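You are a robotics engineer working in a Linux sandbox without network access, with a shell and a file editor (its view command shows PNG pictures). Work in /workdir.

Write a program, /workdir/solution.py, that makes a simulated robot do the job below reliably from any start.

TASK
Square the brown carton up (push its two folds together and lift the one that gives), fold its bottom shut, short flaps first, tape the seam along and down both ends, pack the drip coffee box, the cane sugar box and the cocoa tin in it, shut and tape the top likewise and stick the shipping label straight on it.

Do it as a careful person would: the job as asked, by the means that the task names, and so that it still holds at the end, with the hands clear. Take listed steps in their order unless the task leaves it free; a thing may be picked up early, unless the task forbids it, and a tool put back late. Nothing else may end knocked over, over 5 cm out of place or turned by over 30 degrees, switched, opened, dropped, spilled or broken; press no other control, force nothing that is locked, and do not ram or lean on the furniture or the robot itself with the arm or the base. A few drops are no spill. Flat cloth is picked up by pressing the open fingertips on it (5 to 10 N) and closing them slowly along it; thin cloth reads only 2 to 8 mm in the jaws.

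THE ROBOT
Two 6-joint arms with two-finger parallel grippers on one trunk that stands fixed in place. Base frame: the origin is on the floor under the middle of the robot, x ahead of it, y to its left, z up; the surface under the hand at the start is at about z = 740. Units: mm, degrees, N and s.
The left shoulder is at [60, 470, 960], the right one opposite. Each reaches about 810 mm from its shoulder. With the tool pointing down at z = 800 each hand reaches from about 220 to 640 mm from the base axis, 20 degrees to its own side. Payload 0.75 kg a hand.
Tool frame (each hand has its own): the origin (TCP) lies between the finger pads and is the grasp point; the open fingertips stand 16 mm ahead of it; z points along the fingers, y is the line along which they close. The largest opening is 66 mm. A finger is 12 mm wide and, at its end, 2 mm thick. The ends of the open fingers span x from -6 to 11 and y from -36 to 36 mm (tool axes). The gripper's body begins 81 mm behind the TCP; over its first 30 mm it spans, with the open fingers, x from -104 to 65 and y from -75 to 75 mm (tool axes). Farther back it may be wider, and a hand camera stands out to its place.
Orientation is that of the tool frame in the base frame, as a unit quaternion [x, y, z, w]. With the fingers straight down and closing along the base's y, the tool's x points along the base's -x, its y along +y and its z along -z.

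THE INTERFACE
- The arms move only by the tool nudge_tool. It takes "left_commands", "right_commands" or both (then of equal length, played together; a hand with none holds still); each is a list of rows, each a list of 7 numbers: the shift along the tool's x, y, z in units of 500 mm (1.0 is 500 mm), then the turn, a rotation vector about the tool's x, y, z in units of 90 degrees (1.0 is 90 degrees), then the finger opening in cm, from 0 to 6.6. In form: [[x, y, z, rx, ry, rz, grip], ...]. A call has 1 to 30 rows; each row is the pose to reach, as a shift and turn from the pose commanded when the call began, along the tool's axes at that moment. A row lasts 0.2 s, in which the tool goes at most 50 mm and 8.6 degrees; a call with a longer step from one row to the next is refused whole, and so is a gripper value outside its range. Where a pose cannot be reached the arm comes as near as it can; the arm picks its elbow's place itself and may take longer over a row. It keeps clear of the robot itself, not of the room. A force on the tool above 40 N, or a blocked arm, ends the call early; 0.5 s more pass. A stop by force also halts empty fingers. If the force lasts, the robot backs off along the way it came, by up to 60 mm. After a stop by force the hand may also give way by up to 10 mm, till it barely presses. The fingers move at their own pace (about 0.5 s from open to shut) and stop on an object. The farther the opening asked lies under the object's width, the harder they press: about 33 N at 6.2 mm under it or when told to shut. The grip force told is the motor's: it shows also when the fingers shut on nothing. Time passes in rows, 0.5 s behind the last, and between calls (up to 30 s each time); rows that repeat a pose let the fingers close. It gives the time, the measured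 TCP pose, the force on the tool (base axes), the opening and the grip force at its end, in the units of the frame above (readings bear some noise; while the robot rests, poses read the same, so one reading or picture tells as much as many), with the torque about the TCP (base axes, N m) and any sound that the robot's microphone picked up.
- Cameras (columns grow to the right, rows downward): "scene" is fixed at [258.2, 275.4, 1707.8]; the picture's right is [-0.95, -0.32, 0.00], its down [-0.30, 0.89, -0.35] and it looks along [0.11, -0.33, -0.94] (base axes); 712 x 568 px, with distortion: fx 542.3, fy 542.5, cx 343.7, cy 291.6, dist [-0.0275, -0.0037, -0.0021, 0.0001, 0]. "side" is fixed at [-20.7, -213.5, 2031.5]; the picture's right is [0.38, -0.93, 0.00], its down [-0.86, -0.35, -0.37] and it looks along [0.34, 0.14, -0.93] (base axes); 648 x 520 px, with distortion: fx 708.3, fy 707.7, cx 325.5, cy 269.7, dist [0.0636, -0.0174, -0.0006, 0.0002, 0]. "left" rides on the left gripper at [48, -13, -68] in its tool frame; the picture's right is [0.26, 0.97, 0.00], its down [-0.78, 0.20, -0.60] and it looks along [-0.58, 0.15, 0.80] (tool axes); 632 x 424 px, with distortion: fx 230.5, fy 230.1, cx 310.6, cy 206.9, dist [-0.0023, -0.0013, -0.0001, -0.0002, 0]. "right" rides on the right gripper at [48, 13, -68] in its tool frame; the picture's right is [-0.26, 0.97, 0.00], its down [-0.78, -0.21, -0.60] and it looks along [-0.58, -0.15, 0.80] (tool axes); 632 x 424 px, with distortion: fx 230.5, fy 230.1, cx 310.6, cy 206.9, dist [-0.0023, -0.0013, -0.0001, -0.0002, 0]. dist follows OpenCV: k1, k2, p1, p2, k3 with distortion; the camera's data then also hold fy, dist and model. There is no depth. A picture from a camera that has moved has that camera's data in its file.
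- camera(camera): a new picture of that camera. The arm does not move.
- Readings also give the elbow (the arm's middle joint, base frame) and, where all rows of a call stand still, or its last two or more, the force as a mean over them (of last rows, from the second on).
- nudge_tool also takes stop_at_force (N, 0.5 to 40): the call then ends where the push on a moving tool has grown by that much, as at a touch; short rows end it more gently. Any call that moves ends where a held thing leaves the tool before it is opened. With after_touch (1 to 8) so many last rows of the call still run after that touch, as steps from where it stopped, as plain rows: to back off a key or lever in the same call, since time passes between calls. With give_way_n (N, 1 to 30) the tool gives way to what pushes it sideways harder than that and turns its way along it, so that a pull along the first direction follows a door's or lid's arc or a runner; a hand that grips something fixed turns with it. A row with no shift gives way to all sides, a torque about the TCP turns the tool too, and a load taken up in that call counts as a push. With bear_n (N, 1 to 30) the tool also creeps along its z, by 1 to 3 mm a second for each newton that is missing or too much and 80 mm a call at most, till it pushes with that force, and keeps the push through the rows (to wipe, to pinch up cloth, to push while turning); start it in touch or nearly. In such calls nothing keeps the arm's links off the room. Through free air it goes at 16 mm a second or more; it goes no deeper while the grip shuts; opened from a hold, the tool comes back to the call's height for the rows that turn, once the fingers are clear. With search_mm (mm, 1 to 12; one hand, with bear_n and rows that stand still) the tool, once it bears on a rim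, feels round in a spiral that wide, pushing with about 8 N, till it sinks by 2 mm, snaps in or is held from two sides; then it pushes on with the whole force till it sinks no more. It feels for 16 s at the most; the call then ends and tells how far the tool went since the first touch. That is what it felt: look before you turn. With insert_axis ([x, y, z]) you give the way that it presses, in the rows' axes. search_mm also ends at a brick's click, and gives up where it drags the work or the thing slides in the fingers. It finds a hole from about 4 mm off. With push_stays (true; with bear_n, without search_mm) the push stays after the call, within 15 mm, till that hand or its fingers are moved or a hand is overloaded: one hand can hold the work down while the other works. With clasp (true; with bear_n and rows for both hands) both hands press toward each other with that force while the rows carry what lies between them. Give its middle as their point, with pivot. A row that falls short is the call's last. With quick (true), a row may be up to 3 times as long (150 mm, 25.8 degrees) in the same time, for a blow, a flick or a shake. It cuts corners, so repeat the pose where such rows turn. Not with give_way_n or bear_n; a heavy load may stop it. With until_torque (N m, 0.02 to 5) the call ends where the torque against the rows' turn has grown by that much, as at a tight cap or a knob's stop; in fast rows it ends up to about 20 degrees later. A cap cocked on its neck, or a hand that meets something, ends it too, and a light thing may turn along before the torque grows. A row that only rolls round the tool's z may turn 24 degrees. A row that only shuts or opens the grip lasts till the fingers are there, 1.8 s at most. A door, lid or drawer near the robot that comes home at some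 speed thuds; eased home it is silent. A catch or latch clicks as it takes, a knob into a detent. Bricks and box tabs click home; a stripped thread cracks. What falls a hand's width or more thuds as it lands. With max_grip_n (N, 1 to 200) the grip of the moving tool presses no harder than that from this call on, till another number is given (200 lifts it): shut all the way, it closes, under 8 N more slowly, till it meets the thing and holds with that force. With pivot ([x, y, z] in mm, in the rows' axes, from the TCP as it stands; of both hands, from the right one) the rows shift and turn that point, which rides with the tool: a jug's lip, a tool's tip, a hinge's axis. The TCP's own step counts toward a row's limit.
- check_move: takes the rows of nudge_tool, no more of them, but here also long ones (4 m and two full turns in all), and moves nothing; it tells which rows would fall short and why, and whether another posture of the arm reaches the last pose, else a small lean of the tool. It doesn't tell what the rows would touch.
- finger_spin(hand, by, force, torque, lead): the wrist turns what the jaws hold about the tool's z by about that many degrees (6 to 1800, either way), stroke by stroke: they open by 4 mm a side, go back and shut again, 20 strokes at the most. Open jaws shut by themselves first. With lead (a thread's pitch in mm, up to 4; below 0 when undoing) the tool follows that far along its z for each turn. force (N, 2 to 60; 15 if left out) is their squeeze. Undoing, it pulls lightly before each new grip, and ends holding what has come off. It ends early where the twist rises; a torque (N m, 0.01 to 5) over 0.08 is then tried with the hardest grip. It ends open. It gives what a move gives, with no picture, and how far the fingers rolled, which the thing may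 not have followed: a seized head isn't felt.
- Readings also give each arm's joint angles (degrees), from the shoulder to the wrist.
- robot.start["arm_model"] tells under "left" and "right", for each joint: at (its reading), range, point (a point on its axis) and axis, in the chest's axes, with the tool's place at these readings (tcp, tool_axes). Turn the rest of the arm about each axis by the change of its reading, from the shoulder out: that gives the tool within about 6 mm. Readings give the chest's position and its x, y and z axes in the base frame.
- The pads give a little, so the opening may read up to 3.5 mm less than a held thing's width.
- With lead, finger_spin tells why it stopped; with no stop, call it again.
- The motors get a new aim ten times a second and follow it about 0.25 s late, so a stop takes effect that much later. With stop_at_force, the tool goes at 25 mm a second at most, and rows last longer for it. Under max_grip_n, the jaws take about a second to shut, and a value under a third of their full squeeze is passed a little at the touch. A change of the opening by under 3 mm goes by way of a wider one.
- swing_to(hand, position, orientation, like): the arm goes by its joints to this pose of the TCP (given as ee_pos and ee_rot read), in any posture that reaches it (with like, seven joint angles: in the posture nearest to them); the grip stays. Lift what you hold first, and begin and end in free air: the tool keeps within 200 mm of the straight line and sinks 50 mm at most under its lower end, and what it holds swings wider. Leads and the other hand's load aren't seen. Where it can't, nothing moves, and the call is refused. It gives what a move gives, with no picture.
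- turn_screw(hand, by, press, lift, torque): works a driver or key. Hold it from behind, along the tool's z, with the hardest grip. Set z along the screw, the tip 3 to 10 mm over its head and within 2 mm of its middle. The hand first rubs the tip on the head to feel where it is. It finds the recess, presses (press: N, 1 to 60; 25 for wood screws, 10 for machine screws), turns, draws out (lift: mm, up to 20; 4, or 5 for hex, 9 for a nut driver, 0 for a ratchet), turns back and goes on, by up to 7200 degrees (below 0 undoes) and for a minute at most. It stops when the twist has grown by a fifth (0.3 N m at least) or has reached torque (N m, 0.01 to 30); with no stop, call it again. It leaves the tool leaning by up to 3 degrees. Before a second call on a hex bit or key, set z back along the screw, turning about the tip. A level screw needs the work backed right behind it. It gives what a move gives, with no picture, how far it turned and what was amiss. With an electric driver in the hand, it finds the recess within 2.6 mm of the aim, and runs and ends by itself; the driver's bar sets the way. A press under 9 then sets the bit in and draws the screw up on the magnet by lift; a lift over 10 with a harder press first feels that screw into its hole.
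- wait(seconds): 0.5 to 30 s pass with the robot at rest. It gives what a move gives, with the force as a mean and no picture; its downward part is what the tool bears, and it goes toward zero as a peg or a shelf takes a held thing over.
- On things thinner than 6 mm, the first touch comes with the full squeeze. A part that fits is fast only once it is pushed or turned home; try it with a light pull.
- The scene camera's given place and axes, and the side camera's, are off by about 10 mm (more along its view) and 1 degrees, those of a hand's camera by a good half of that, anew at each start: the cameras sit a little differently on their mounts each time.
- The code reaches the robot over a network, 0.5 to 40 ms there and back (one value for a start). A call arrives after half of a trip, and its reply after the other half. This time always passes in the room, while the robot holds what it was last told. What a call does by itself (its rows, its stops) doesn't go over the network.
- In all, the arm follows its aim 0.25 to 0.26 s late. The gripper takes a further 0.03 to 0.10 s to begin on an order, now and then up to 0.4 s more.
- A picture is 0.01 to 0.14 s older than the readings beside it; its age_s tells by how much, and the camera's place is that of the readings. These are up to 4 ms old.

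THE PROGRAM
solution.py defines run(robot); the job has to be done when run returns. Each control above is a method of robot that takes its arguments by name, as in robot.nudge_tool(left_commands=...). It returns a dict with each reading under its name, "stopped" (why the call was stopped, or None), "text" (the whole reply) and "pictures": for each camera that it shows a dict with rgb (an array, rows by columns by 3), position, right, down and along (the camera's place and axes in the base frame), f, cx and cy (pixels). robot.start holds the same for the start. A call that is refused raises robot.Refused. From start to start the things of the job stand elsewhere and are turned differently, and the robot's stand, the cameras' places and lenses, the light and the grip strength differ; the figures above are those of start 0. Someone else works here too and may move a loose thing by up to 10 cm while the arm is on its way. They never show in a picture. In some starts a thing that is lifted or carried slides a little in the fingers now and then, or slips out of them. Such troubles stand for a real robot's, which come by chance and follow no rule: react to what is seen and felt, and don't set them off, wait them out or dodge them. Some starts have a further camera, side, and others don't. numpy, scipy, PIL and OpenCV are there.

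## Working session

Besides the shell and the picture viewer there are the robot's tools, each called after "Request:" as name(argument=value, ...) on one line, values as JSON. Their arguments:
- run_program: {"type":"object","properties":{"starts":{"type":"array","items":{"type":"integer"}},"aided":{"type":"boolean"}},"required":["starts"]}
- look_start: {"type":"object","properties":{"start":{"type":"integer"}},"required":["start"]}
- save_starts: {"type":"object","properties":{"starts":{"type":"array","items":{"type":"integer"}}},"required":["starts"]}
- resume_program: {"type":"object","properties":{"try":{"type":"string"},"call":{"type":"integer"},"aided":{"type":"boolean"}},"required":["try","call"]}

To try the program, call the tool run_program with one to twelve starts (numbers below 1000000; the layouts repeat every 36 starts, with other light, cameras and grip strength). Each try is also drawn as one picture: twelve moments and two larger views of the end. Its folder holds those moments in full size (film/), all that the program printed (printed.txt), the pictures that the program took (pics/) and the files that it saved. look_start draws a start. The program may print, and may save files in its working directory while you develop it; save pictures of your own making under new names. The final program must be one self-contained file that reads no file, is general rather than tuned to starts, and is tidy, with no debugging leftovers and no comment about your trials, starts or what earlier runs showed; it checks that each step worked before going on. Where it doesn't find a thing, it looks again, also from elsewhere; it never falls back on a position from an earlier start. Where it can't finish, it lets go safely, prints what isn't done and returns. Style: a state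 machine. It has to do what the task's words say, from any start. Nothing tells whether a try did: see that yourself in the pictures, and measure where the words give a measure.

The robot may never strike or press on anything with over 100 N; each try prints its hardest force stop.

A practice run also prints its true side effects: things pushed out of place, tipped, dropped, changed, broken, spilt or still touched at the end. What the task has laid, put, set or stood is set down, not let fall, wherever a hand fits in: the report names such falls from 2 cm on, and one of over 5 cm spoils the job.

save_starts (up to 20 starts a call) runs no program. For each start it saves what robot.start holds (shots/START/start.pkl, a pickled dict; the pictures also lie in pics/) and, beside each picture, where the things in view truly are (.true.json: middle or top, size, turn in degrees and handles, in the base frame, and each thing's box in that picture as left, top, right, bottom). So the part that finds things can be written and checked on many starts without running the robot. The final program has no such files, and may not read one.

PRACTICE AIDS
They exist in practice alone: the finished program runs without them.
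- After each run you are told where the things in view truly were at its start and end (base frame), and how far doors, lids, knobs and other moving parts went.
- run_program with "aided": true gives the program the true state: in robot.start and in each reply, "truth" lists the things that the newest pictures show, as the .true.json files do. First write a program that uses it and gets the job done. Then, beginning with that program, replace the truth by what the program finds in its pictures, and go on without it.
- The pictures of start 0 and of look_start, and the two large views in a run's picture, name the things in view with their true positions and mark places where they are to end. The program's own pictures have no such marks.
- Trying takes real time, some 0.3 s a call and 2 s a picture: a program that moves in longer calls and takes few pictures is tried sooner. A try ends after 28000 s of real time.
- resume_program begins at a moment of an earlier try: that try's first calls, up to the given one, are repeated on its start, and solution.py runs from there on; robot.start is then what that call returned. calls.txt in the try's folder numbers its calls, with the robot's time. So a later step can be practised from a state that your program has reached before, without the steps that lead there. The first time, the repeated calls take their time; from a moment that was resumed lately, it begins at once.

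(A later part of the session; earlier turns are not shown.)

Request:
run_program(starts=[1001,2002,3003,4004,5005,6006,7007,8008,9009,10010,11011,12012], aided=false)

```text
start 1001: the program ran to its end; ended at 964 s after 647 calls; force stops 0; side effects: none; picture: runs/079_start1001/film.png
truly, at the start (base frame, mm): brown carton middle [465.0, -263.0, 742.0], turned -62.0 degrees; drip coffee box middle [471.0, 125.0, 761.0], turned 168.0 degrees; brown carton inside top [426.0, -284.0, 818.0], turned -62.0 degrees; cane sugar box middle [492.0, -19.0, 755.0], turned -98.0 degrees; cocoa tin middle [330.0, 12.0, 760.0], turned -91.0 degrees; shipping label middle [609.0, 52.0, 815.0], turned -113.0 degrees; brown carton left bottom flap middle [376.0, -277.0, 748.0], turned to 0.0 degrees (shut 90.0, open 0.0); brown carton left wall middle [451.0, -237.0, 748.0], turned to 2.0 degrees (shut 90.0, open 0.0); brown carton front bottom flap middle [387.0, -305.0, 742.0], turned to 0.0 degrees (shut 90.0, open 0.0); brown carton left top flap middle [526.0, -196.0, 748.0], turned to 0.0 degrees (shut 90.0, open 0.0); brown carton front top flap middle [543.0, -221.0, 742.0], turned to 0.0 degrees (shut 90.0, open 0.0); brown carton back bottom flap middle [458.0, -437.0, 751.0], turned to 0.0 degrees (shut 90.0, open 0.0); brown carton back wall middle [536.0, -395.0, 751.0], turned to 178.0 degrees (shut 90.0, open 0.0); brown carton right bottom flap middle [476.0, -462.0, 744.0], turned to -0.0 degrees (shut 90.0, open 0.0); brown carton back top flap middle [614.0, -353.0, 751.0], turned to 0.0 degrees (shut 90.0, open 0.0); label feeder middle [640.0, 39.0, 777.0], turned -113.0 degrees
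truly, at the end (base frame, mm): brown carton middle [443.0, 32.0, 792.0], turned -50.0 degrees; drip coffee box middle [356.0, 17.0, 768.0], turned 130.0 degrees; cane sugar box middle [355.0, 17.0, 804.0], turned 129.0 degrees; cocoa tin middle [419.0, -58.0, 767.0], turned -90.0 degrees; shipping label middle [408.0, 12.0, 845.0], turned -140.0 degrees
truly, parts that move: brown carton left bottom flap turns from 90 (shut) to 0 (open) degrees: 0 at the start, 0 to 123.6 on the way, 89.7 at the end; brown carton left wall turns from 90 (shut) to 0 (open) degrees: 2 at the start, 2 to 135 on the way, 89.9 at the end; brown carton front bottom flap turns from 90 (shut) to 0 (open) degrees: 0 at the start, 0 to 90.3 on the way, 90 at the end; brown carton left top flap turns from 90 (shut) to 0 (open) degrees: 0 at the start, -52.7 to 104.3 on the way, 89.9 at the end; brown carton front top flap turns from 90 (shut) to 0 (open) degrees: 0 at the start, -47.8 to 90.3 on the way, 90.2 at the end; brown carton back bottom flap turns from 90 (shut) to 0 (open) degrees: 0 at the start, -1.5 to 90.3 on the way, 90 at the end; brown carton back wall turns from 90 (shut) to 0 (open) degrees: 178 at the start, 45 to 178 on the way, 90.1 at the end; brown carton right bottom flap turns from 90 (shut) to 0 (open) degrees: -0 at the start, -0 to 106.6 on the way, 89.7 at the end

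start 2002: the program ran to its end; ended at 953 s after 635 calls; force stops 0; side effects: none; picture: runs/079_start2002/film.png
truly, at the start (base frame, mm): brown carton middle [495.0, -105.0, 742.0], turned -92.0 degrees; drip coffee box middle [413.0, 121.0, 761.0], turned -94.0 degrees; brown carton inside top [450.0, -104.0, 818.0], turned -92.0 degrees; cane sugar box middle [408.0, 286.0, 755.0], turned 96.0 degrees; cocoa tin middle [523.0, 109.0, 760.0], turned -174.0 degrees; shipping label middle [597.0, 265.0, 815.0], turned -121.0 degrees; brown carton left bottom flap middle [411.0, -73.0, 748.0], turned to 0.0 degrees (shut 90.0, open 0.0); brown carton front bottom flap middle [406.0, -103.0, 742.0], turned to 0.0 degrees (shut 90.0, open 0.0); brown carton back bottom flap middle [402.0, -253.0, 751.0], turned to 0.0 degrees (shut 90.0, open 0.0); brown carton left wall middle [495.0, -75.0, 748.0], turned to 2.0 degrees (shut 90.0, open 0.0); brown carton right bottom flap middle [405.0, -283.0, 744.0], turned to -0.0 degrees (shut 90.0, open 0.0); brown carton back wall middle [491.0, -255.0, 751.0], turned to 178.0 degrees (shut 90.0, open 0.0); brown carton right wall middle [490.0, -285.0, 744.0], turned to 2.0 degrees (shut 90.0, open 0.0); brown carton left top flap middle [580.0, -77.0, 748.0], turned to 0.0 degrees (shut 90.0, open 0.0); brown carton front top flap middle [583.0, -108.0, 742.0], turned to 0.0 degrees (shut 90.0, open 0.0); brown carton back top flap middle [579.0, -257.0, 751.0], turned to 0.0 degrees (shut 90.0, open 0.0)
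truly, at the end (base frame, mm): brown carton middle [441.0, 32.0, 792.0], turned -50.0 degrees; drip coffee box middle [355.0, 19.0, 768.0], turned 129.0 degrees; brown carton inside top [382.0, -17.0, 748.0], turned -50.0 degrees; cane sugar box middle [353.0, 18.0, 804.0], turned 130.0 degrees; cocoa tin middle [416.0, -57.0, 767.0], turned -178.0 degrees; shipping label middle [407.0, 7.0, 845.0], turned -141.0 degrees
truly, parts that move: brown carton left bottom flap turns from 90 (shut) to 0 (open) degrees: 0 at the start, 0 to 124.6 on the way, 89.7 at the end; brown carton front bottom flap turns from 90 (shut) to 0 (open) degrees: 0 at the start, 0 to 90.3 on the way, 90 at the end; brown carton back bottom flap turns from 90 (shut) to 0 (open) degrees: 0 at the start, 0 to 90.3 on the way, 89.9 at the end; brown carton left wall turns from 90 (shut) to 0 (open) degrees: 2 at the start, 2 to 135 on the way, 90 at the end; brown carton right bottom flap turns from 90 (shut) to 0 (open) degrees: -0 at the start, -0 to 106.8 on the way, 89.7 at the end; brown carton back wall turns from 90 (shut) to 0 (open) degrees: 178 at the start, 45 to 178 on the way, 90 at the end; brown carton right wall turns from 90 (shut) to 0 (open) degrees: 2 at the start, 2 to 135 on the way, 90 at the end; brown carton left top flap turns from 90 (shut) to 0 (open) degrees: 0 at the start, -53.4 to 104.3 on the way, 89.9 at the end
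clear_table: a finger has landed on the drip coffee box

start 3003: the program ran to its end; ended at 1158 s after 792 calls; force stops 0; side effects: none; picture: runs/079_start3003/film.png
truly, at the start (base frame, mm): brown carton middle [396.0, -129.0, 742.0], turned -100.0 degrees; drip coffee box middle [366.0, 59.0, 761.0], turned 2.0 degrees; brown carton inside top [352.0, -121.0, 818.0], turned -100.0 degrees; cane sugar box middle [340.0, 168.0, 755.0], turned 32.0 degrees; cocoa tin middle [469.0, 174.0, 760.0], turned 54.0 degrees; shipping label middle [581.0, 146.0, 815.0], turned -125.0 degrees; brown carton left bottom flap middle [318.0, -85.0, 748.0], turned to 0.0 degrees (shut 90.0, open 0.0); brown carton front bottom flap middle [309.0, -114.0, 742.0], turned to 0.0 degrees (shut 90.0, open 0.0); brown carton left wall middle [401.0, -99.0, 748.0], turned to 2.0 degrees (shut 90.0, open 0.0); brown carton back bottom flap middle [283.0, -262.0, 751.0], turned to 0.0 degrees (shut 90.0, open 0.0); brown carton left top flap middle [485.0, -114.0, 748.0], turned to 0.0 degrees (shut 90.0, open 0.0); brown carton back wall middle [371.0, -277.0, 751.0], turned to 178.0 degrees (shut 90.0, open 0.0); brown carton front top flap middle [484.0, -144.0, 742.0], turned to 0.0 degrees (shut 90.0, open 0.0); brown carton right bottom flap middle [282.0, -292.0, 744.0], turned to -0.0 degrees (shut 90.0, open 0.0); brown carton right wall middle [366.0, -307.0, 744.0], turned to 2.0 degrees (shut 90.0, open 0.0); brown carton back top flap middle [459.0, -292.0, 751.0], turned to 0.0 degrees (shut 90.0, open 0.0)
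truly, at the end (base frame, mm): brown carton middle [435.0, 24.0, 792.0], turned -51.0 degrees; drip coffee box middle [349.0, 10.0, 768.0], turned -50.0 degrees; brown carton inside top [376.0, -25.0, 748.0], turned -51.0 degrees; cane sugar box middle [346.0, 10.0, 804.0], turned -49.0 degrees; cocoa tin middle [409.0, -64.0, 767.0], turned 49.0 degrees; shipping label middle [405.0, 3.0, 845.0], turned -140.0 degrees
truly, parts that move: brown carton left bottom flap turns from 90 (shut) to 0 (open) degrees: 0 at the start, 0 to 125.5 on the way, 89.7 at the end; brown carton front bottom flap turns from 90 (shut) to 0 (open) degrees: 0 at the start, 0 to 90.3 on the way, 90 at the end; brown carton left wall turns from 90 (shut) to 0 (open) degrees: 2 at the start, 2 to 135 on the way, 89.7 at the end; brown carton back bottom flap turns from 90 (shut) to 0 (open) degrees: 0 at the start, -1.2 to 90.3 on the way, 90 at the end; brown carton left top flap turns from 90 (shut) to 0 (open) degrees: 0 at the start, -53.6 to 104.3 on the way, 89.9 at the end; brown carton back wall turns from 90 (shut) to 0 (open) degrees: 178 at the start, 45 to 178 on the way, 90.3 at the end; brown carton front top flap turns from 90 (shut) to 0 (open) degrees: 0 at the start, -51.4 to 90.3 on the way, 90.2 at the end; brown carton right bottom flap turns from 90 (shut) to 0 (open) degrees: -0 at the start, -0 to 102.9 on the way, 89.7 at the end
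tape: a place is out of the right arm's reach

start 4004: the program ran to its end; ended at 1001 s after 654 calls; force stops 0; side effects: none; picture: runs/079_start4004/film.png
truly, at the start (base frame, mm): brown carton middle [491.0, -139.0, 742.0], turned -128.0 degrees; drip coffee box middle [390.0, 92.0, 761.0], turned 10.0 degrees; brown carton inside top [456.0, -112.0, 818.0], turned -128.0 degrees; cane sugar box middle [467.0, 304.0, 755.0], turned -113.0 degrees; cocoa tin middle [494.0, 102.0, 760.0], turned -179.0 degrees; shipping label middle [578.0, 125.0, 815.0], turned -105.0 degrees; brown carton back bottom flap middle [329.0, -203.0, 751.0], turned to 0.0 degrees (shut 90.0, open 0.0); brown carton right bottom flap middle [313.0, -229.0, 744.0], turned to -0.0 degrees (shut 90.0, open 0.0); brown carton front bottom flap middle [421.0, -85.0, 742.0], turned to 0.0 degrees (shut 90.0, open 0.0); brown carton left bottom flap middle [442.0, -63.0, 748.0], turned to 0.0 degrees (shut 90.0, open 0.0); brown carton back wall middle [399.0, -257.0, 751.0], turned to 178.0 degrees (shut 90.0, open 0.0); brown carton left wall middle [509.0, -115.0, 748.0], turned to 2.0 degrees (shut 90.0, open 0.0); brown carton back top flap middle [469.0, -312.0, 751.0], turned to 0.0 degrees (shut 90.0, open 0.0); label feeder middle [610.0, 116.0, 777.0], turned -105.0 degrees; brown carton front top flap middle [561.0, -194.0, 742.0], turned to 0.0 degrees (shut 90.0, open 0.0); brown carton left top flap middle [576.0, -168.0, 748.0], turned to 0.0 degrees (shut 90.0, open 0.0)
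truly, at the end (base frame, mm): brown carton middle [436.0, 37.0, 792.0], turned -49.0 degrees; drip coffee box middle [346.0, 23.0, 768.0], turned -49.0 degrees; brown carton inside top [378.0, -13.0, 748.0], turned -49.0 degrees; cane sugar box middle [345.0, 25.0, 804.0], turned 131.0 degrees; cocoa tin middle [411.0, -47.0, 767.0], turned 179.0 degrees; shipping label middle [401.0, 18.0, 845.0], turned -138.0 degrees
truly, parts that move: brown carton back bottom flap turns from 90 (shut) to 0 (open) degrees: 0 at the start, -1.4 to 90.3 on the way, 89.9 at the end; brown carton right bottom flap turns from 90 (shut) to 0 (open) degrees: -0 at the start, -0 to 125 on the way, 89.7 at the end; brown carton front bottom flap turns from 90 (shut) to 0 (open) degrees: 0 at the start, 0 to 90.3 on the way, 90 at the end; brown carton left bottom flap turns from 90 (shut) to 0 (open) degrees: 0 at the start, 0 to 124.5 on the way, 89.7 at the end; brown carton back wall turns from 90 (shut) to 0 (open) degrees: 178 at the start, 45 to 178 on the way, 90.2 at the end; brown carton left wall turns from 90 (shut) to 0 (open) degrees: 2 at the start, 2 to 135 on the way, 89.8 at the end; brown carton back top flap turns from 90 (shut) to 0 (open) degrees: 0 at the start, -49.5 to 90.3 on the way, 89.6 at the end; brown carton front top flap turns from 90 (shut) to 0 (open) degrees: 0 at the start, -49.1 to 90.3 on the way, 90.3 at the end

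start 5005: the program ran to its end; ended at 971 s after 648 calls; force stops 0; side effects: none; picture: runs/079_start5005/film.png
truly, at the start (base frame, mm): brown carton middle [383.0, -119.0, 742.0], turned -92.0 degrees; drip coffee box middle [377.0, 73.0, 761.0], turned -2.0 degrees; brown carton inside top [338.0, -117.0, 818.0], turned -92.0 degrees; cane sugar box middle [349.0, 178.0, 755.0], turned 51.0 degrees; cocoa tin middle [530.0, 62.0, 760.0], turned -170.0 degrees; shipping label middle [468.0, 226.0, 815.0], turned -78.0 degrees; brown carton left bottom flap middle [299.0, -86.0, 748.0], turned to 0.0 degrees (shut 90.0, open 0.0); brown carton front bottom flap middle [294.0, -116.0, 742.0], turned to 0.0 degrees (shut 90.0, open 0.0); brown carton left wall middle [384.0, -88.0, 748.0], turned to 2.0 degrees (shut 90.0, open 0.0); label feeder middle [500.0, 233.0, 777.0], turned -78.0 degrees; brown carton back bottom flap middle [289.0, -266.0, 751.0], turned to 0.0 degrees (shut 90.0, open 0.0); brown carton left top flap middle [468.0, -91.0, 748.0], turned to 0.0 degrees (shut 90.0, open 0.0); brown carton back wall middle [378.0, -268.0, 751.0], turned to 178.0 degrees (shut 90.0, open 0.0); brown carton front top flap middle [471.0, -121.0, 742.0], turned to 0.0 degrees (shut 90.0, open 0.0); brown carton back top flap middle [467.0, -271.0, 751.0], turned to 0.0 degrees (shut 90.0, open 0.0)
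truly, at the end (base frame, mm): brown carton middle [443.0, 29.0, 792.0], turned -52.0 degrees; drip coffee box middle [356.0, 17.0, 768.0], turned -53.0 degrees; cane sugar box middle [354.0, 18.0, 804.0], turned 129.0 degrees; cocoa tin middle [416.0, -59.0, 767.0], turned -144.0 degrees; shipping label middle [414.0, 12.0, 845.0], turned -141.0 degrees
truly, parts that move: brown carton left bottom flap turns from 90 (shut) to 0 (open) degrees: 0 at the start, 0 to 123.9 on the way, 89.7 at the end; brown carton front bottom flap turns from 90 (shut) to 0 (open) degrees: 0 at the start, 0 to 90.3 on the way, 90 at the end; brown carton left wall turns from 90 (shut) to 0 (open) degrees: 2 at the start, 2 to 135 on the way, 89.8 at the end; brown carton back bottom flap turns from 90 (shut) to 0 (open) degrees: 0 at the start, -1.3 to 90.3 on the way, 90 at the end; brown carton left top flap turns from 90 (shut) to 0 (open) degrees: 0 at the start, -50.7 to 104.3 on the way, 90 at the end; brown carton back wall turns from 90 (shut) to 0 (open) degrees: 178 at the start, 45 to 178 on the way, 90.2 at the end; brown carton front top flap turns from 90 (shut) to 0 (open) degrees: 0 at the start, -46.4 to 90.3 on the way, 90.3 at the end; brown carton back top flap turns from 90 (shut) to 0 (open) degrees: 0 at the start, -47.1 to 90.3 on the way, 89.6 at the end

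start 6006: the program ran to its end; ended at 933 s after 630 calls; force stops 0; side effects: none; picture: runs/079_start6006/film.png
truly, at the start (base frame, mm): brown carton middle [480.0, -151.0, 742.0], turned -63.0 degrees; drip coffee box middle [370.0, 121.0, 761.0], turned -117.0 degrees; brown carton inside top [440.0, -171.0, 818.0], turned -63.0 degrees; cane sugar box middle [538.0, 265.0, 755.0], turned -11.0 degrees; cocoa tin middle [501.0, 72.0, 760.0], turned -26.0 degrees; shipping label middle [630.0, 129.0, 815.0], turned -81.0 degrees; brown carton left bottom flap middle [391.0, -162.0, 748.0], turned to 0.0 degrees (shut 90.0, open 0.0); brown carton front bottom flap middle [401.0, -191.0, 742.0], turned to 0.0 degrees (shut 90.0, open 0.0); brown carton left wall middle [466.0, -124.0, 748.0], turned to 2.0 degrees (shut 90.0, open 0.0); brown carton left top flap middle [542.0, -85.0, 748.0], turned to 0.0 degrees (shut 90.0, open 0.0); brown carton back bottom flap middle [468.0, -324.0, 751.0], turned to 0.0 degrees (shut 90.0, open 0.0); brown carton front top flap middle [559.0, -111.0, 742.0], turned to 0.0 degrees (shut 90.0, open 0.0); brown carton back wall middle [548.0, -284.0, 751.0], turned to 178.0 degrees (shut 90.0, open 0.0); brown carton right bottom flap middle [485.0, -350.0, 744.0], turned to -0.0 degrees (shut 90.0, open 0.0); brown carton right wall middle [561.0, -311.0, 744.0], turned to 2.0 degrees (shut 90.0, open 0.0); brown carton back top flap middle [627.0, -244.0, 751.0], turned to 0.0 degrees (shut 90.0, open 0.0)
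truly, at the end (base frame, mm): brown carton middle [449.0, 24.0, 792.0], turned -51.0 degrees; drip coffee box middle [362.0, 6.0, 768.0], turned -50.0 degrees; cane sugar box middle [362.0, 6.0, 804.0], turned -51.0 degrees; cocoa tin middle [423.0, -68.0, 767.0], turned -25.0 degrees; shipping label middle [417.0, 2.0, 845.0], turned -141.0 degrees
truly, parts that move: brown carton left bottom flap turns from 90 (shut) to 0 (open) degrees: 0 at the start, 0 to 124.2 on the way, 89.7 at the end; brown carton front bottom flap turns from 90 (shut) to 0 (open) degrees: 0 at the start, 0 to 90.3 on the way, 90 at the end; brown carton left wall turns from 90 (shut) to 0 (open) degrees: 2 at the start, 2 to 135 on the way, 89.9 at the end; brown carton left top flap turns from 90 (shut) to 0 (open) degrees: 0 at the start, -52.2 to 104.3 on the way, 90 at the end; brown carton back bottom flap turns from 90 (shut) to 0 (open) degrees: 0 at the start, -1.5 to 90.3 on the way, 89.9 at the end; brown carton front top flap turns from 90 (shut) to 0 (open) degrees: 0 at the start, -48.5 to 90.3 on the way, 90.3 at the end; brown carton back wall turns from 90 (shut) to 0 (open) degrees: 178 at the start, 45 to 178 on the way, 90.1 at the end; brown carton right bottom flap turns from 90 (shut) to 0 (open) degrees: -0 at the start, -0 to 105.7 on the way, 89.7 at the end

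start 7007: the program ran to its end; ended at 1074 s after 717 calls; force stops 0; side effects: none; picture: runs/079_start7007/film.png
truly, at the start (base frame, mm): brown carton middle [474.0, -93.0, 742.0], turned -88.0 degrees; drip coffee box middle [320.0, 110.0, 761.0], turned -61.0 degrees; brown carton inside top [429.0, -95.0, 818.0], turned -88.0 degrees; cane sugar box middle [426.0, 206.0, 755.0], turned 107.0 degrees; cocoa tin middle [571.0, 60.0, 760.0], turned -90.0 degrees; shipping label middle [596.0, 209.0, 815.0], turned -63.0 degrees; brown carton left bottom flap middle [388.0, -66.0, 748.0], turned to 0.0 degrees (shut 90.0, open 0.0); label feeder middle [625.0, 224.0, 777.0], turned -63.0 degrees; brown carton left wall middle [473.0, -63.0, 748.0], turned to 2.0 degrees (shut 90.0, open 0.0); brown carton front bottom flap middle [385.0, -96.0, 742.0], turned to 0.0 degrees (shut 90.0, open 0.0); brown carton left top flap middle [557.0, -59.0, 748.0], turned to 0.0 degrees (shut 90.0, open 0.0); brown carton back bottom flap middle [391.0, -246.0, 751.0], turned to 0.0 degrees (shut 90.0, open 0.0); brown carton front top flap middle [563.0, -89.0, 742.0], turned to 0.0 degrees (shut 90.0, open 0.0); brown carton right bottom flap middle [396.0, -276.0, 744.0], turned to -0.0 degrees (shut 90.0, open 0.0); brown carton back wall middle [480.0, -242.0, 751.0], turned to 178.0 degrees (shut 90.0, open 0.0); brown carton right wall middle [481.0, -273.0, 744.0], turned to 2.0 degrees (shut 90.0, open 0.0)
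truly, at the end (base frame, mm): brown carton middle [430.0, 28.0, 792.0], turned -51.0 degrees; drip coffee box middle [340.0, 13.0, 768.0], turned -49.0 degrees; brown carton inside top [370.0, -21.0, 748.0], turned -51.0 degrees; cane sugar box middle [340.0, 13.0, 804.0], turned 130.0 degrees; cocoa tin middle [400.0, -61.0, 767.0], turned -149.0 degrees; shipping label middle [394.0, 7.0, 845.0], turned -141.0 degrees
truly, parts that move: brown carton left bottom flap turns from 90 (shut) to 0 (open) degrees: 0 at the start, 0 to 125.6 on the way, 89.7 at the end; brown carton left wall turns from 90 (shut) to 0 (open) degrees: 2 at the start, 2 to 135 on the way, 89.9 at the end; brown carton front bottom flap turns from 90 (shut) to 0 (open) degrees: 0 at the start, 0 to 90.3 on the way, 90 at the end; brown carton left top flap turns from 90 (shut) to 0 (open) degrees: 0 at the start, -52.9 to 104.3 on the way, 90 at the end; brown carton back bottom flap turns from 90 (shut) to 0 (open) degrees: 0 at the start, -1.4 to 90.3 on the way, 90 at the end; brown carton front top flap turns from 90 (shut) to 0 (open) degrees: 0 at the start, -48.3 to 90.3 on the way, 90.3 at the end; brown carton right bottom flap turns from 90 (shut) to 0 (open) degrees: -0 at the start, -0 to 122.7 on the way, 89.7 at the end; brown carton back wall turns from 90 (shut) to 0 (open) degrees: 178 at the start, 45 to 178 on the way, 90.1 at the end
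tape: stopped in row 12 (right hand): the held thing left the tool; the commanded pose is now the measured one

start 8008: the program ran to its end; ended at 1026 s after 689 calls; force stops 0; side effects: none; picture: runs/079_start8008/film.png
truly, at the start (base frame, mm): brown carton middle [413.0, -185.0, 742.0], turned -84.0 degrees; drip coffee box middle [323.0, 15.0, 761.0], turned -70.0 degrees; brown carton inside top [369.0, -190.0, 818.0], turned -84.0 degrees; cane sugar box middle [351.0, 242.0, 755.0], turned -77.0 degrees; cocoa tin middle [464.0, 45.0, 760.0], turned 93.0 degrees; shipping label middle [571.0, 64.0, 815.0], turned -58.0 degrees; brown carton left wall middle [410.0, -155.0, 748.0], turned to 2.0 degrees (shut 90.0, open 0.0); brown carton left top flap middle [494.0, -146.0, 748.0], turned to 0.0 degrees (shut 90.0, open 0.0); brown carton front top flap middle [502.0, -176.0, 742.0], turned to 0.0 degrees (shut 90.0, open 0.0); brown carton left bottom flap middle [326.0, -164.0, 748.0], turned to 0.0 degrees (shut 90.0, open 0.0); brown carton front bottom flap middle [325.0, -195.0, 742.0], turned to 0.0 degrees (shut 90.0, open 0.0); brown carton back wall middle [429.0, -334.0, 751.0], turned to 178.0 degrees (shut 90.0, open 0.0); brown carton back top flap middle [517.0, -325.0, 751.0], turned to 0.0 degrees (shut 90.0, open 0.0); brown carton back bottom flap middle [341.0, -344.0, 751.0], turned to 0.0 degrees (shut 90.0, open 0.0); brown carton right bottom flap middle [348.0, -373.0, 744.0], turned to -0.0 degrees (shut 90.0, open 0.0); label feeder middle [599.0, 81.0, 777.0], turned -58.0 degrees
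truly, at the end (base frame, mm): brown carton middle [443.0, -62.0, 793.0], turned -63.0 degrees; drip coffee box middle [353.0, -61.0, 768.0], turned -63.0 degrees; brown carton inside top [374.0, -97.0, 748.0], turned -63.0 degrees; cane sugar box middle [351.0, -58.0, 804.0], turned -62.0 degrees; cocoa tin middle [396.0, -145.0, 767.0], turned 32.0 degrees; shipping label middle [412.0, -81.0, 845.0], turned -151.0 degrees
truly, parts that move: brown carton left wall turns from 90 (shut) to 0 (open) degrees: 2 at the start, 2 to 135 on the way, 90 at the end; brown carton left top flap turns from 90 (shut) to 0 (open) degrees: 0 at the start, -52.2 to 104.3 on the way, 89.9 at the end; brown carton front top flap turns from 90 (shut) to 0 (open) degrees: 0 at the start, -48.5 to 90.3 on the way, 90.2 at the end; brown carton left bottom flap turns from 90 (shut) to 0 (open) degrees: 0 at the start, 0 to 123 on the way, 89.7 at the end; brown carton front bottom flap turns from 90 (shut) to 0 (open) degrees: 0 at the start, 0 to 90.3 on the way, 89.9 at the end; brown carton back wall turns from 90 (shut) to 0 (open) degrees: 178 at the start, 45 to 178 on the way, 90 at the end; brown carton back top flap turns from 90 (shut) to 0 (open) degrees: 0 at the start, -47.4 to 90.3 on the way, 89.6 at the end; brown carton back bottom flap turns from 90 (shut) to 0 (open) degrees: 0 at the start, -1.4 to 90.3 on the way, 89.9 at the end
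stand_up: the carton has been moved

start 9009: the program ran to its end; ended at 1048 s after 709 calls; force stops 0; side effects: none; picture: runs/079_start9009/film.png
truly, at the start (base frame, mm): brown carton middle [456.0, -91.0, 742.0], turned -100.0 degrees; drip coffee box middle [390.0, 138.0, 761.0], turned -171.0 degrees; brown carton inside top [412.0, -83.0, 818.0], turned -100.0 degrees; cane sugar box middle [378.0, 299.0, 755.0], turned -139.0 degrees; cocoa tin middle [576.0, 54.0, 760.0], turned -75.0 degrees; shipping label middle [585.0, 173.0, 815.0], turned -84.0 degrees; brown carton left bottom flap middle [377.0, -46.0, 748.0], turned to 0.0 degrees (shut 90.0, open 0.0); brown carton front bottom flap middle [368.0, -75.0, 742.0], turned to 0.0 degrees (shut 90.0, open 0.0); brown carton back bottom flap middle [341.0, -222.0, 751.0], turned to 0.0 degrees (shut 90.0, open 0.0); brown carton left wall middle [461.0, -61.0, 748.0], turned to 2.0 degrees (shut 90.0, open 0.0); brown carton right bottom flap middle [340.0, -253.0, 744.0], turned to -0.0 degrees (shut 90.0, open 0.0); brown carton back wall middle [429.0, -238.0, 751.0], turned to 178.0 degrees (shut 90.0, open 0.0); brown carton left top flap middle [545.0, -77.0, 748.0], turned to 0.0 degrees (shut 90.0, open 0.0); brown carton front top flap middle [543.0, -107.0, 742.0], turned to 0.0 degrees (shut 90.0, open 0.0); brown carton back top flap middle [516.0, -254.0, 751.0], turned to 0.0 degrees (shut 90.0, open 0.0); label feeder middle [618.0, 177.0, 777.0], turned -84.0 degrees
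truly, at the end (base frame, mm): brown carton middle [435.0, 34.0, 792.0], turned -49.0 degrees; drip coffee box middle [344.0, 17.0, 768.0], turned 132.0 degrees; brown carton inside top [378.0, -17.0, 748.0], turned -49.0 degrees; cane sugar box middle [342.0, 20.0, 804.0], turned -49.0 degrees; cocoa tin middle [410.0, -55.0, 767.0], turned -67.0 degrees; shipping label middle [406.0, 14.0, 845.0], turned -138.0 degrees
truly, parts that move: brown carton left bottom flap turns from 90 (shut) to 0 (open) degrees: 0 at the start, 0 to 125.3 on the way, 89.7 at the end; brown carton front bottom flap turns from 90 (shut) to 0 (open) degrees: 0 at the start, 0 to 90.3 on the way, 90 at the end; brown carton back bottom flap turns from 90 (shut) to 0 (open) degrees: 0 at the start, -1.3 to 90.3 on the way, 90 at the end; brown carton left wall turns from 90 (shut) to 0 (open) degrees: 2 at the start, 2 to 135 on the way, 90 at the end; brown carton right bottom flap turns from 90 (shut) to 0 (open) degrees: -0 at the start, -0 to 103.8 on the way, 89.7 at the end; brown carton back wall turns from 90 (shut) to 0 (open) degrees: 178 at the start, 45 to 178 on the way, 90 at the end; brown carton left top flap turns from 90 (shut) to 0 (open) degrees: 0 at the start, -52.8 to 104.3 on the way, 90 at the end; brown carton front top flap turns from 90 (shut) to 0 (open) degrees: 0 at the start, -51.5 to 90.3 on the way, 90.3 at the end
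pack: the cocoa tin is not in the fingers
tape: stopped in row 9 (right hand): the held thing left the tool; the commanded pose is now the measured one

start 10010: the program ran to its end; ended at 964 s after 633 calls; force stops 0; side effects: none; picture: runs/079_start10010/film.png
truly, at the start (base frame, mm): brown carton middle [352.0, -162.0, 742.0], turned -93.0 degrees; drip coffee box middle [336.0, 79.0, 761.0], turned -176.0 degrees; brown carton inside top [308.0, -160.0, 818.0], turned -93.0 degrees; cane sugar box middle [337.0, 180.0, 755.0], turned -135.0 degrees; cocoa tin middle [437.0, 17.0, 760.0], turned 91.0 degrees; shipping label middle [542.0, 52.0, 815.0], turned -88.0 degrees; brown carton left wall middle [354.0, -132.0, 748.0], turned to 2.0 degrees (shut 90.0, open 0.0); brown carton left bottom flap middle [269.0, -128.0, 748.0], turned to 0.0 degrees (shut 90.0, open 0.0); brown carton front bottom flap middle [263.0, -158.0, 742.0], turned to 0.0 degrees (shut 90.0, open 0.0); brown carton left top flap middle [438.0, -136.0, 748.0], turned to 0.0 degrees (shut 90.0, open 0.0); brown carton front top flap middle [441.0, -166.0, 742.0], turned to 0.0 degrees (shut 90.0, open 0.0); brown carton back wall middle [345.0, -312.0, 751.0], turned to 178.0 degrees (shut 90.0, open 0.0); brown carton back bottom flap middle [257.0, -308.0, 751.0], turned to 0.0 degrees (shut 90.0, open 0.0); brown carton back top flap middle [434.0, -316.0, 751.0], turned to 0.0 degrees (shut 90.0, open 0.0); label feeder middle [575.0, 53.0, 777.0], turned -88.0 degrees; leaflet middle [717.0, -243.0, 873.0], turned -95.0 degrees
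truly, at the end (base frame, mm): brown carton middle [443.0, 29.0, 792.0], turned -51.0 degrees; drip coffee box middle [359.0, 13.0, 768.0], turned 130.0 degrees; brown carton inside top [384.0, -20.0, 748.0], turned -51.0 degrees; cane sugar box middle [356.0, 14.0, 804.0], turned -51.0 degrees; cocoa tin middle [420.0, -59.0, 767.0], turned 45.0 degrees; shipping label middle [418.0, 9.0, 845.0], turned -139.0 degrees
truly, parts that move: brown carton left wall turns from 90 (shut) to 0 (open) degrees: 2 at the start, 2 to 135 on the way, 89.7 at the end; brown carton left bottom flap turns from 90 (shut) to 0 (open) degrees: 0 at the start, 0 to 123.1 on the way, 89.7 at the end; brown carton front bottom flap turns from 90 (shut) to 0 (open) degrees: 0 at the start, 0 to 90.3 on the way, 89.9 at the end; brown carton left top flap turns from 90 (shut) to 0 (open) degrees: 0 at the start, -51.9 to 104.3 on the way, 89.9 at the end; brown carton front top flap turns from 90 (shut) to 0 (open) degrees: 0 at the start, -50.6 to 90.3 on the way, 90.3 at the end; brown carton back wall turns from 90 (shut) to 0 (open) degrees: 178 at the start, 45 to 178 on the way, 90.3 at the end; brown carton back bottom flap turns from 90 (shut) to 0 (open) degrees: 0 at the start, -1.4 to 90.3 on the way, 89.9 at the end; brown carton back top flap turns from 90 (shut) to 0 (open) degrees: 0 at the start, -47.6 to 90.3 on the way, 89.6 at the end

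start 11011: the program ran to its end; ended at 1184 s after 800 calls; force stops 0; side effects: none; picture: runs/079_start11011/film.png
truly, at the start (base frame, mm): brown carton middle [450.0, -78.0, 742.0], turned -109.0 degrees; drip coffee box middle [329.0, 159.0, 761.0], turned -39.0 degrees; brown carton inside top [408.0, -64.0, 818.0], turned -109.0 degrees; cane sugar box middle [558.0, 140.0, 755.0], turned -21.0 degrees; cocoa tin middle [362.0, 325.0, 760.0], turned -133.0 degrees; shipping label middle [549.0, 277.0, 815.0], turned -93.0 degrees; brown carton back bottom flap middle [318.0, -192.0, 751.0], turned to 0.0 degrees (shut 90.0, open 0.0); brown carton front bottom flap middle [366.0, -50.0, 742.0], turned to 0.0 degrees (shut 90.0, open 0.0); brown carton left bottom flap middle [379.0, -22.0, 748.0], turned to 0.0 degrees (shut 90.0, open 0.0); brown carton right bottom flap middle [312.0, -221.0, 744.0], turned to -0.0 degrees (shut 90.0, open 0.0); brown carton back wall middle [402.0, -220.0, 751.0], turned to 178.0 degrees (shut 90.0, open 0.0); brown carton left wall middle [460.0, -49.0, 748.0], turned to 2.0 degrees (shut 90.0, open 0.0); label feeder middle [582.0, 275.0, 777.0], turned -93.0 degrees; brown carton left top flap middle [540.0, -76.0, 748.0], turned to 0.0 degrees (shut 90.0, open 0.0); brown carton back top flap middle [486.0, -248.0, 751.0], turned to 0.0 degrees (shut 90.0, open 0.0); brown carton front top flap middle [534.0, -106.0, 742.0], turned to 0.0 degrees (shut 90.0, open 0.0)
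truly, at the end (base frame, mm): brown carton middle [431.0, 31.0, 792.0], turned -50.0 degrees; drip coffee box middle [345.0, 15.0, 768.0], turned -50.0 degrees; brown carton inside top [372.0, -18.0, 748.0], turned -50.0 degrees; cane sugar box middle [341.0, 13.0, 804.0], turned -50.0 degrees; cocoa tin middle [403.0, -55.0, 767.0], turned -163.0 degrees; shipping label middle [398.0, 10.0, 845.0], turned -140.0 degrees
truly, parts that move: brown carton back bottom flap turns from 90 (shut) to 0 (open) degrees: 0 at the start, 0 to 90.3 on the way, 89.9 at the end; brown carton front bottom flap turns from 90 (shut) to 0 (open) degrees: 0 at the start, 0 to 90.3 on the way, 90 at the end; brown carton left bottom flap turns from 90 (shut) to 0 (open) degrees: 0 at the start, 0 to 119.1 on the way, 89.7 at the end; brown carton right bottom flap turns from 90 (shut) to 0 (open) degrees: -0 at the start, -0 to 124.8 on the way, 89.7 at the end; brown carton back wall turns from 90 (shut) to 0 (open) degrees: 178 at the start, 45 to 178 on the way, 90.4 at the end; brown carton left wall turns from 90 (shut) to 0 (open) degrees: 2 at the start, 2 to 135 on the way, 89.6 at the end; brown carton left top flap turns from 90 (shut) to 0 (open) degrees: 0 at the start, -53 to 104.3 on the way, 90 at the end; brown carton back top flap turns from 90 (shut) to 0 (open) degrees: 0 at the start, -50.1 to 90.3 on the way, 89.6 at the end

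start 12012: the program ran to its end; ended at 872 s after 583 calls; force stops 0; side effects: none; picture: runs/079_start12012/film.png
truly, at the start (base frame, mm): brown carton middle [435.0, -162.0, 742.0], turned -97.0 degrees; drip coffee box middle [256.0, 27.0, 761.0], turned -162.0 degrees; brown carton inside top [391.0, -157.0, 818.0], turned -97.0 degrees; cane sugar box middle [390.0, 54.0, 755.0], turned -16.0 degrees; cocoa tin middle [311.0, 159.0, 760.0], turned 67.0 degrees; shipping label middle [436.0, 169.0, 815.0], turned -84.0 degrees; brown carton left bottom flap middle [355.0, -122.0, 748.0], turned to 0.0 degrees (shut 90.0, open 0.0); brown carton front bottom flap middle [347.0, -151.0, 742.0], turned to 0.0 degrees (shut 90.0, open 0.0); brown carton left wall middle [439.0, -133.0, 748.0], turned to 2.0 degrees (shut 90.0, open 0.0); brown carton back bottom flap middle [328.0, -300.0, 751.0], turned to 0.0 degrees (shut 90.0, open 0.0); label feeder middle [469.0, 172.0, 777.0], turned -84.0 degrees; brown carton back wall middle [416.0, -311.0, 751.0], turned to 178.0 degrees (shut 90.0, open 0.0); brown carton right bottom flap middle [328.0, -330.0, 744.0], turned to -0.0 degrees (shut 90.0, open 0.0); brown carton left top flap middle [523.0, -143.0, 748.0], turned to 0.0 degrees (shut 90.0, open 0.0); brown carton front top flap middle [523.0, -174.0, 742.0], turned to 0.0 degrees (shut 90.0, open 0.0); brown carton back top flap middle [504.0, -322.0, 751.0], turned to 0.0 degrees (shut 90.0, open 0.0)
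truly, at the end (base frame, mm): brown carton middle [433.0, -9.0, 792.0], turned -57.0 degrees; drip coffee box middle [343.0, -15.0, 768.0], turned -57.0 degrees; brown carton inside top [368.0, -51.0, 748.0], turned -57.0 degrees; cane sugar box middle [343.0, -14.0, 804.0], turned -58.0 degrees; cocoa tin middle [394.0, -97.0, 767.0], turned 47.0 degrees; shipping label middle [436.0, 169.0, 815.0], turned -84.0 degrees
truly, parts that move: brown carton left bottom flap turns from 90 (shut) to 0 (open) degrees: 0 at the start, 0 to 124.6 on the way, 89.7 at the end; brown carton front bottom flap turns from 90 (shut) to 0 (open) degrees: 0 at the start, 0 to 90.3 on the way, 90 at the end; brown carton left wall turns from 90 (shut) to 0 (open) degrees: 2 at the start, 2 to 135 on the way, 89.9 at the end; brown carton back bottom flap turns from 90 (shut) to 0 (open) degrees: 0 at the start, -1.5 to 90.3 on the way, 90 at the end; brown carton back wall turns from 90 (shut) to 0 (open) degrees: 178 at the start, 45 to 178 on the way, 90.1 at the end; brown carton right bottom flap turns from 90 (shut) to 0 (open) degrees: -0 at the start, -0 to 103.6 on the way, 89.7 at the end; brown carton left top flap turns from 90 (shut) to 0 (open) degrees: 0 at the start, -53.6 to 104.3 on the way, 87.1 at the end; brown carton front top flap turns from 90 (shut) to 0 (open) degrees: 0 at the start, -48.9 to 90.3 on the way, 51.8 at the end
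stand_up: the carton has been moved
splay: stopped in row 7 (left hand): the arm was blocked (hand on the other arm); the commanded pose is now the measured one
splay: stopped in row 7 (left hand): the arm was blocked (hand on the other arm); the commanded pose is now the measured one
splay: stopped in row 7 (left hand): the arm was blocked (hand on the other arm); the commanded pose is now the measured one
splay: stopped in row 7 (left hand): the arm was blocked (hand on the other arm); the commanded pose is now the measured one
splay: stopped in row 7 (left hand): the arm was blocked (hand on the other arm); the commanded pose is now the measured one
splay: stopped in row 7 (left hand): the arm was blocked (hand on the other arm); the commanded pose is now the measured one
Not done: shutting the top, taping the top, the label
```

```bash
cd /workdir; cp solution.py dev/final_079.py; ls runs/079_start12012/pics | grep png | tail -62 | tr '\n' ' '; ls runs/079_start12012 runs/079_start12012/film; awk '$1>=425' runs/079_start12012/calls.txt | awk '{printf "%s:%s:%s ", $1,$2,substr($4,1,3)}'
```

```text
176_left.png 182_right.png 188_scene.png 196_left.png 200_right.png 202_left.png 204_right.png 212_scene.png 226_left.png 230_right.png 236_scene.png 263_left.png 268_right.png 275_right.png 279_right.png 289_right.png 295_right.png 310_right.png 336_right.png 365_right.png 370_left.png 373_right.png 376_left.png 381_right.png 386_scene.png 401_left.png 406_right.png 410_scene.png 427_left.png 436_right.png 445_left.png 449_left.png 457_right.png 465_left.png 471_left.png 479_right.png 487_left.png 491_left.png 494_right.png 498_scene.png 523_left.png 528_right.png 530_left.png 532_right.png 537_scene.png 546_left.png 550_right.png 554_scene.png 563_left.png 567_right.png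 571_scene.png 580_left.png 584_right.png 587_left.png 591_right.png 594_scene.png 603_left.png 607_right.png 611_scene.png 620_left.png 624_right.png 628_scene.png runs/079_start12012:
calls.txt
film
film.png
pics
printed.txt
solution.py

runs/079_start12012/film:
00_0s.png
01_50s.png
02_82s.png
03_136s.png
04_203s.png
05_281s.png
06_396s.png
07_528s.png
08_625s.png
09_740s.png
10_787s.png
11_872s.png
425:630.8:nud 426:631.9:nud 427:633.6:nud 428:639.3:nud 429:640.4:nud 430:642.2:swi 431:643.2:wai 432:643.2:cam 433:645.1:swi 434:646.8:nud 435:649.3:nud 436:650.8:nud 437:653.6:nud 438:654.9:swi 439:656.0:wai 440:656.0:cam 441:657.2:swi 442:658.2:wai 443:658.2:cam 444:660.0:swi 445:661.0:wai 446:661.0:cam 447:663.2:swi 448:665.0:swi 449:667.1:swi 450:667.1:cam 451:669.4:nud 452:670.5:nud 453:673.8:nud 454:678.3:wai 455:679.6:nud 456:682.7:nud 457:684.4:nud 458:686.1:nud 459:687.8:nud 460:689.7:nud 461:691.3:nud 462:692.9:nud 463:701.4:wai 464:702.4:nud 465:703.6:nud 466:709.1:nud 467:710.4:nud 468:713.9:nud 469:722.4:wai 470:724.1:nud 471:725.9:swi 472:727.6:nud 473:728.6:wai 474:728.6:cam 475:729.9:swi 476:731.2:swi 477:733.0:nud 478:734.0:wai 479:734.0:cam 480:735.3:wai 481:735.3:cam 482:736.4:wai 483:736.4:cam 484:738.2:swi 485:739.6:swi 486:740.9:swi 487:740.9:cam 488:743.7:nud 489:746.6:nud 490:748.3:swi 491:749.6:swi 492:750.8:swi 493:752.6:swi 494:754.3:nud 495:755.3:wai 496:755.3:cam 497:757.1:swi 498:758.8:nud 499:759.8:wai 500:759.8:cam 501:761.5:swi 502:762.9:swi 503:764.2:swi 504:764.2:cam 505:766.9:nud 506:769.8:nud 507:771.5:swi 508:772.8:swi 509:774.0:swi 510:775.8:swi 511:777.5:nud 512:778.5:wai 513:778.5:cam 514:780.3:swi 515:782.0:nud 516:783.0:wai 517:783.0:cam 518:784.8:swi 519:786.1:swi 520:787.5:swi 521:787.5:cam 522:790.1:nud 523:793.0:nud 524:794.7:swi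 525:796.0:swi 526:797.1:swi 527:799.0:swi 528:800.7:nud 529:801.7:wai 530:801.7:cam 531:803.4:swi 532:805.1:nud 533:806.1:wai 534:806.1:cam 535:808.0:swi 536:809.0:wai 537:809.0:cam 538:810.4:swi 539:811.7:swi 540:812.7:wai 541:812.7:cam 542:814.6:swi 543:816.1:swi 544:816.1:cam 545:818.6:nud 546:821.5:nud 547:823.2:swi 548:824.5:swi 549:825.6:swi 550:827.5:swi 551:829.2:nud 552:830.2:wai 553:830.2:cam 554:831.9:swi 555:833.6:nud 556:834.6:wai 557:834.6:cam 558:836.3:swi 559:837.7:swi 560:839.0:swi 561:839.0:cam 562:841.6:nud 563:844.5:nud 564:846.2:swi 565:847.5:swi 566:848.6:swi 567:850.5:swi 568:852.2:nud 569:853.2:wai 570:853.2:cam 571:854.9:swi 572:856.6:nud 573:857.6:wai 574:857.6:cam 575:859.4:swi 576:860.7:swi 577:862.0:swi 578:862.1:cam 579:864.6:nud 580:867.5:nud 581:869.2:swi 582:870.5:swi 583:871.6:swi 
```

View /workdir/runs/079_start12012/film.png

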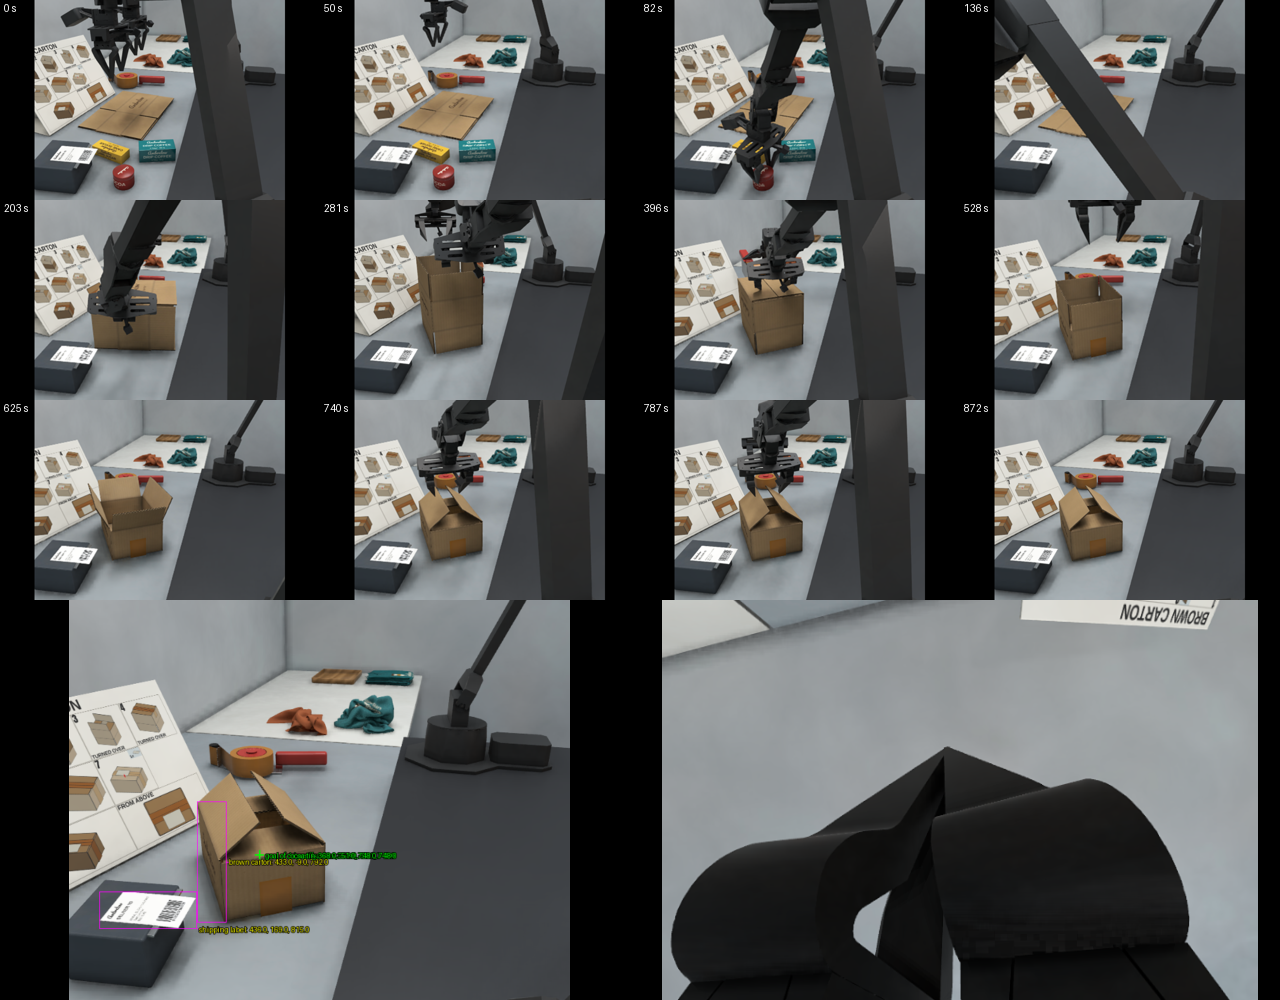

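```bash
cd /workdir && sed -n 110,223p src/f_folding.py
```

```text
        if max(hands.lag(arm)[2] for arm in hands.arms) > 20:
            raise Setback("a hand did not get down beside the carton")
    for first in range(4, len(left) - 3, 12):
        hands.move(left[first:min(first + 12, len(left) - 3)], right[first:min(first + 12, len(left) - 3)], step=30)
        if norm(hands.tip(hands.right) - hands.tip(hands.left)) < 185:
            raise Setback("the carton slipped from the hands")
    for k in (-3, -2, -1):
        hands.move(left[k], right[k], step=15 if k < -1 else 30)


def both_ends(hands, box, script, arrived):
    """Let each hand work on its end of the carton. script(pose, end, flip) gives the legs of a hand's way, each with
    the time to wait after it; pose is the arm's, with its heading set; flip is the roll that the hand works at."""
    chosen = []
    for arm, end, heading in ((hands.left, -1, None), (hands.right, 1, box.heading + 168)):
        def pose(point, pitch, roll, grip, push=NONE, tip=TIP, arm=arm, heading=heading):
            return arm.pose(point, pitch, heading, roll, grip, push, tip)

        arm.tip = TIP
        scripts = [script(pose, end, flip) for flip in (0, 180)]
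        paths = [[pose for leg, _ in legs for pose in leg] for legs in scripts]
        path = hands.enter(arm, paths)
        chosen.append(scripts[path is paths[1]])
    arrived()
    for (left, dwell), (right, _) in zip(*chosen):
        hands.move(left, right, step=15)
        if dwell:
            hands.wait(dwell)


def splay_flaps(hands, box, flaps, arrived):
    """Bend all four upper flaps outward; box is at the height of the short flaps' creases."""
    def script(pose, end, flip):
        def bend(out, half, pitches, leaning):
            def on(angle, off=0):
                co, si = cos_sin(angle)
                normal = out * co + Z * si
                point = box.origin + out * (half - 56 * si) + Z * (6 + 56 * co) - normal * (4 + off)
                push = normal * np.clip(-angle / 8, 0, 3.5) * (off == 0)
                return pose(point, ramp(angle, (-55, pitches[0]), (0, pitches[1])), flip, 0, push)

            start = max(leaning, 0)
            above = on(start, 18).shifted(55 * Z)
            return [([above.shifted(20 * Z + 80 * end * box.u * (half == HALF_WIDTH)), above], 0),
                    ([on(start, 18), on(start)], 0),
                    ([on(t) for t in np.linspace(start, -55, 14)], 3),
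                    ([on(-27, 3), on(-5, 12), on(-5, 12).shifted(70 * Z)], 0)]

        return (bend(-end * box.v, HALF_WIDTH, (62, 62), max(flaps[2:]))
                + bend(end * box.u, HALF_LENGTH, (58, 72), max(flaps[:2])))

    both_ends(hands, box, script, arrived)


def fold_flaps(hands, box, flaps, deepest, arrived):
    """Crease the short flaps in; then, with one finger holding a short flap down, roll the other finger over a long
    flap; then crease the long flaps. They spring back partly and hold the short ones under them."""
    start, lane = min(*flaps[:2], 0), (68 if max(flaps[2:]) < -10 else 44)

    def script(pose, end, flip):
        out = -end * box.v

        def short(angle, off=0):
            co, si = cos_sin(angle)
            normal = end * box.u * co + Z * si
            return pose(box.at(end * (HALF_LENGTH - 48 * si), 0, 48 * co) + normal * (3 + off),
                        ramp(angle, (-30, 22), (0, 28), (90, 40), (114, 48)), flip, 40,
                        -normal * min(4, (angle - start) / 20) * (off == 0))

        def inner(u, z, roll, down=0, inward=0, v=25):
            return pose(box.at(end * u, -end * v, z), 31, flip + roll, OPEN, -down * Z - inward * out,
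                        TIP + (34 if flip else -34) * Y)

        def pinch(u, inner_v, angle, radius, down, inward):
            co, si = cos_sin(angle)
            outer_v, outer_z = HALF_WIDTH - radius * si + 2 * co, 3.5 + radius * co + 2 * si
            across, up = outer_v - inner_v, (outer_z + 3) / cos_sin(31)[0]
            return pose(box.at(end * u, -end * (inner_v + outer_v) / 2, (outer_z - 3) / 2), 31,
                        flip + math.degrees(math.atan2(up, across)), min(math.hypot(across, up) - 3, OPEN),
                        -down * Z - inward * out)

        def long(angle, off=0):
            co, si = cos_sin(angle)
            normal, radius = out * co + Z * si, ramp(angle, (30, 58), (90, 48))
            return pose(box.at(end * 25, -end * (HALF_WIDTH - radius * si), 3.5 + radius * co) + normal * (3 + off), 52,
                        flip, 0, -normal * ramp(angle, (25, 1), (60, 5.5), (90, 8)) * (off == 0))

        rolling = [inner(70, -3, roll, ramp(roll, (30, 2), (78, 3.5)), ramp(roll, (30, 0), (50, 2.8), (78, 3.6)))
                   for roll in np.linspace(21, 78, 11)]
        pinching = [pinch(*key) for key in between([(53, 25, 38, 64, 4, 3.6), (56, 22, 52, 60, 5, 3.3),
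                                                    (58, 18, 66, 58, 5, 3)], lambda change: 3)]
        return [([short(start, 35).shifted(70 * Z), short(start, 35)], 0), ([short(start, 3)], 0),
                ([short(t) for t in np.linspace(start + 5, deepest, 14)], 4),
                ([short(t, 1) for t in (100, 90, 75, 60)], 0),
                ([pose(box.at(end * 140, 0, 50), 31, flip, OPEN), inner(150, 50, 10, v=lane)], 0),
                ([inner(70, 45, 10, v=lane - 2)], 0),
                ([inner(70, 20, 10, v=lane / 2 + 14), inner(70, -3, 15, 2, lane > 50)], 0),
                (rolling[:5], 0), (rolling[5:], 0), (pinching[:3], 0), (pinching[3:], 8),
                ([inner(70, -3, 88, 2, 2)], 0), ([inner(100, 20, 85)], 0),
                ([inner(150, 55, 60), inner(150, 110, 0), long(25, 25).shifted(50 * Z)], 0), ([long(25, 18)], 0),
                ([long(t) for t in np.linspace(25, 90, 14)], 8), ([long(90, 20), long(90, 70)], 0)]

    both_ends(hands, box, script, arrived)


def hold_shut(hands, box):
    """Press both long flaps down, with one of the left hand's fingertips on each."""
    arm = hands.left
    arm.tip = TIP
    path = [arm.pose(box.at(-40, 0, z), 45, push=-push * Z) for z, push in ((85, 0), (35, 2), (8, 7))]
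    for pose in hands.enter(arm, [path]):
        hands.move(left=pose, step=8)
```

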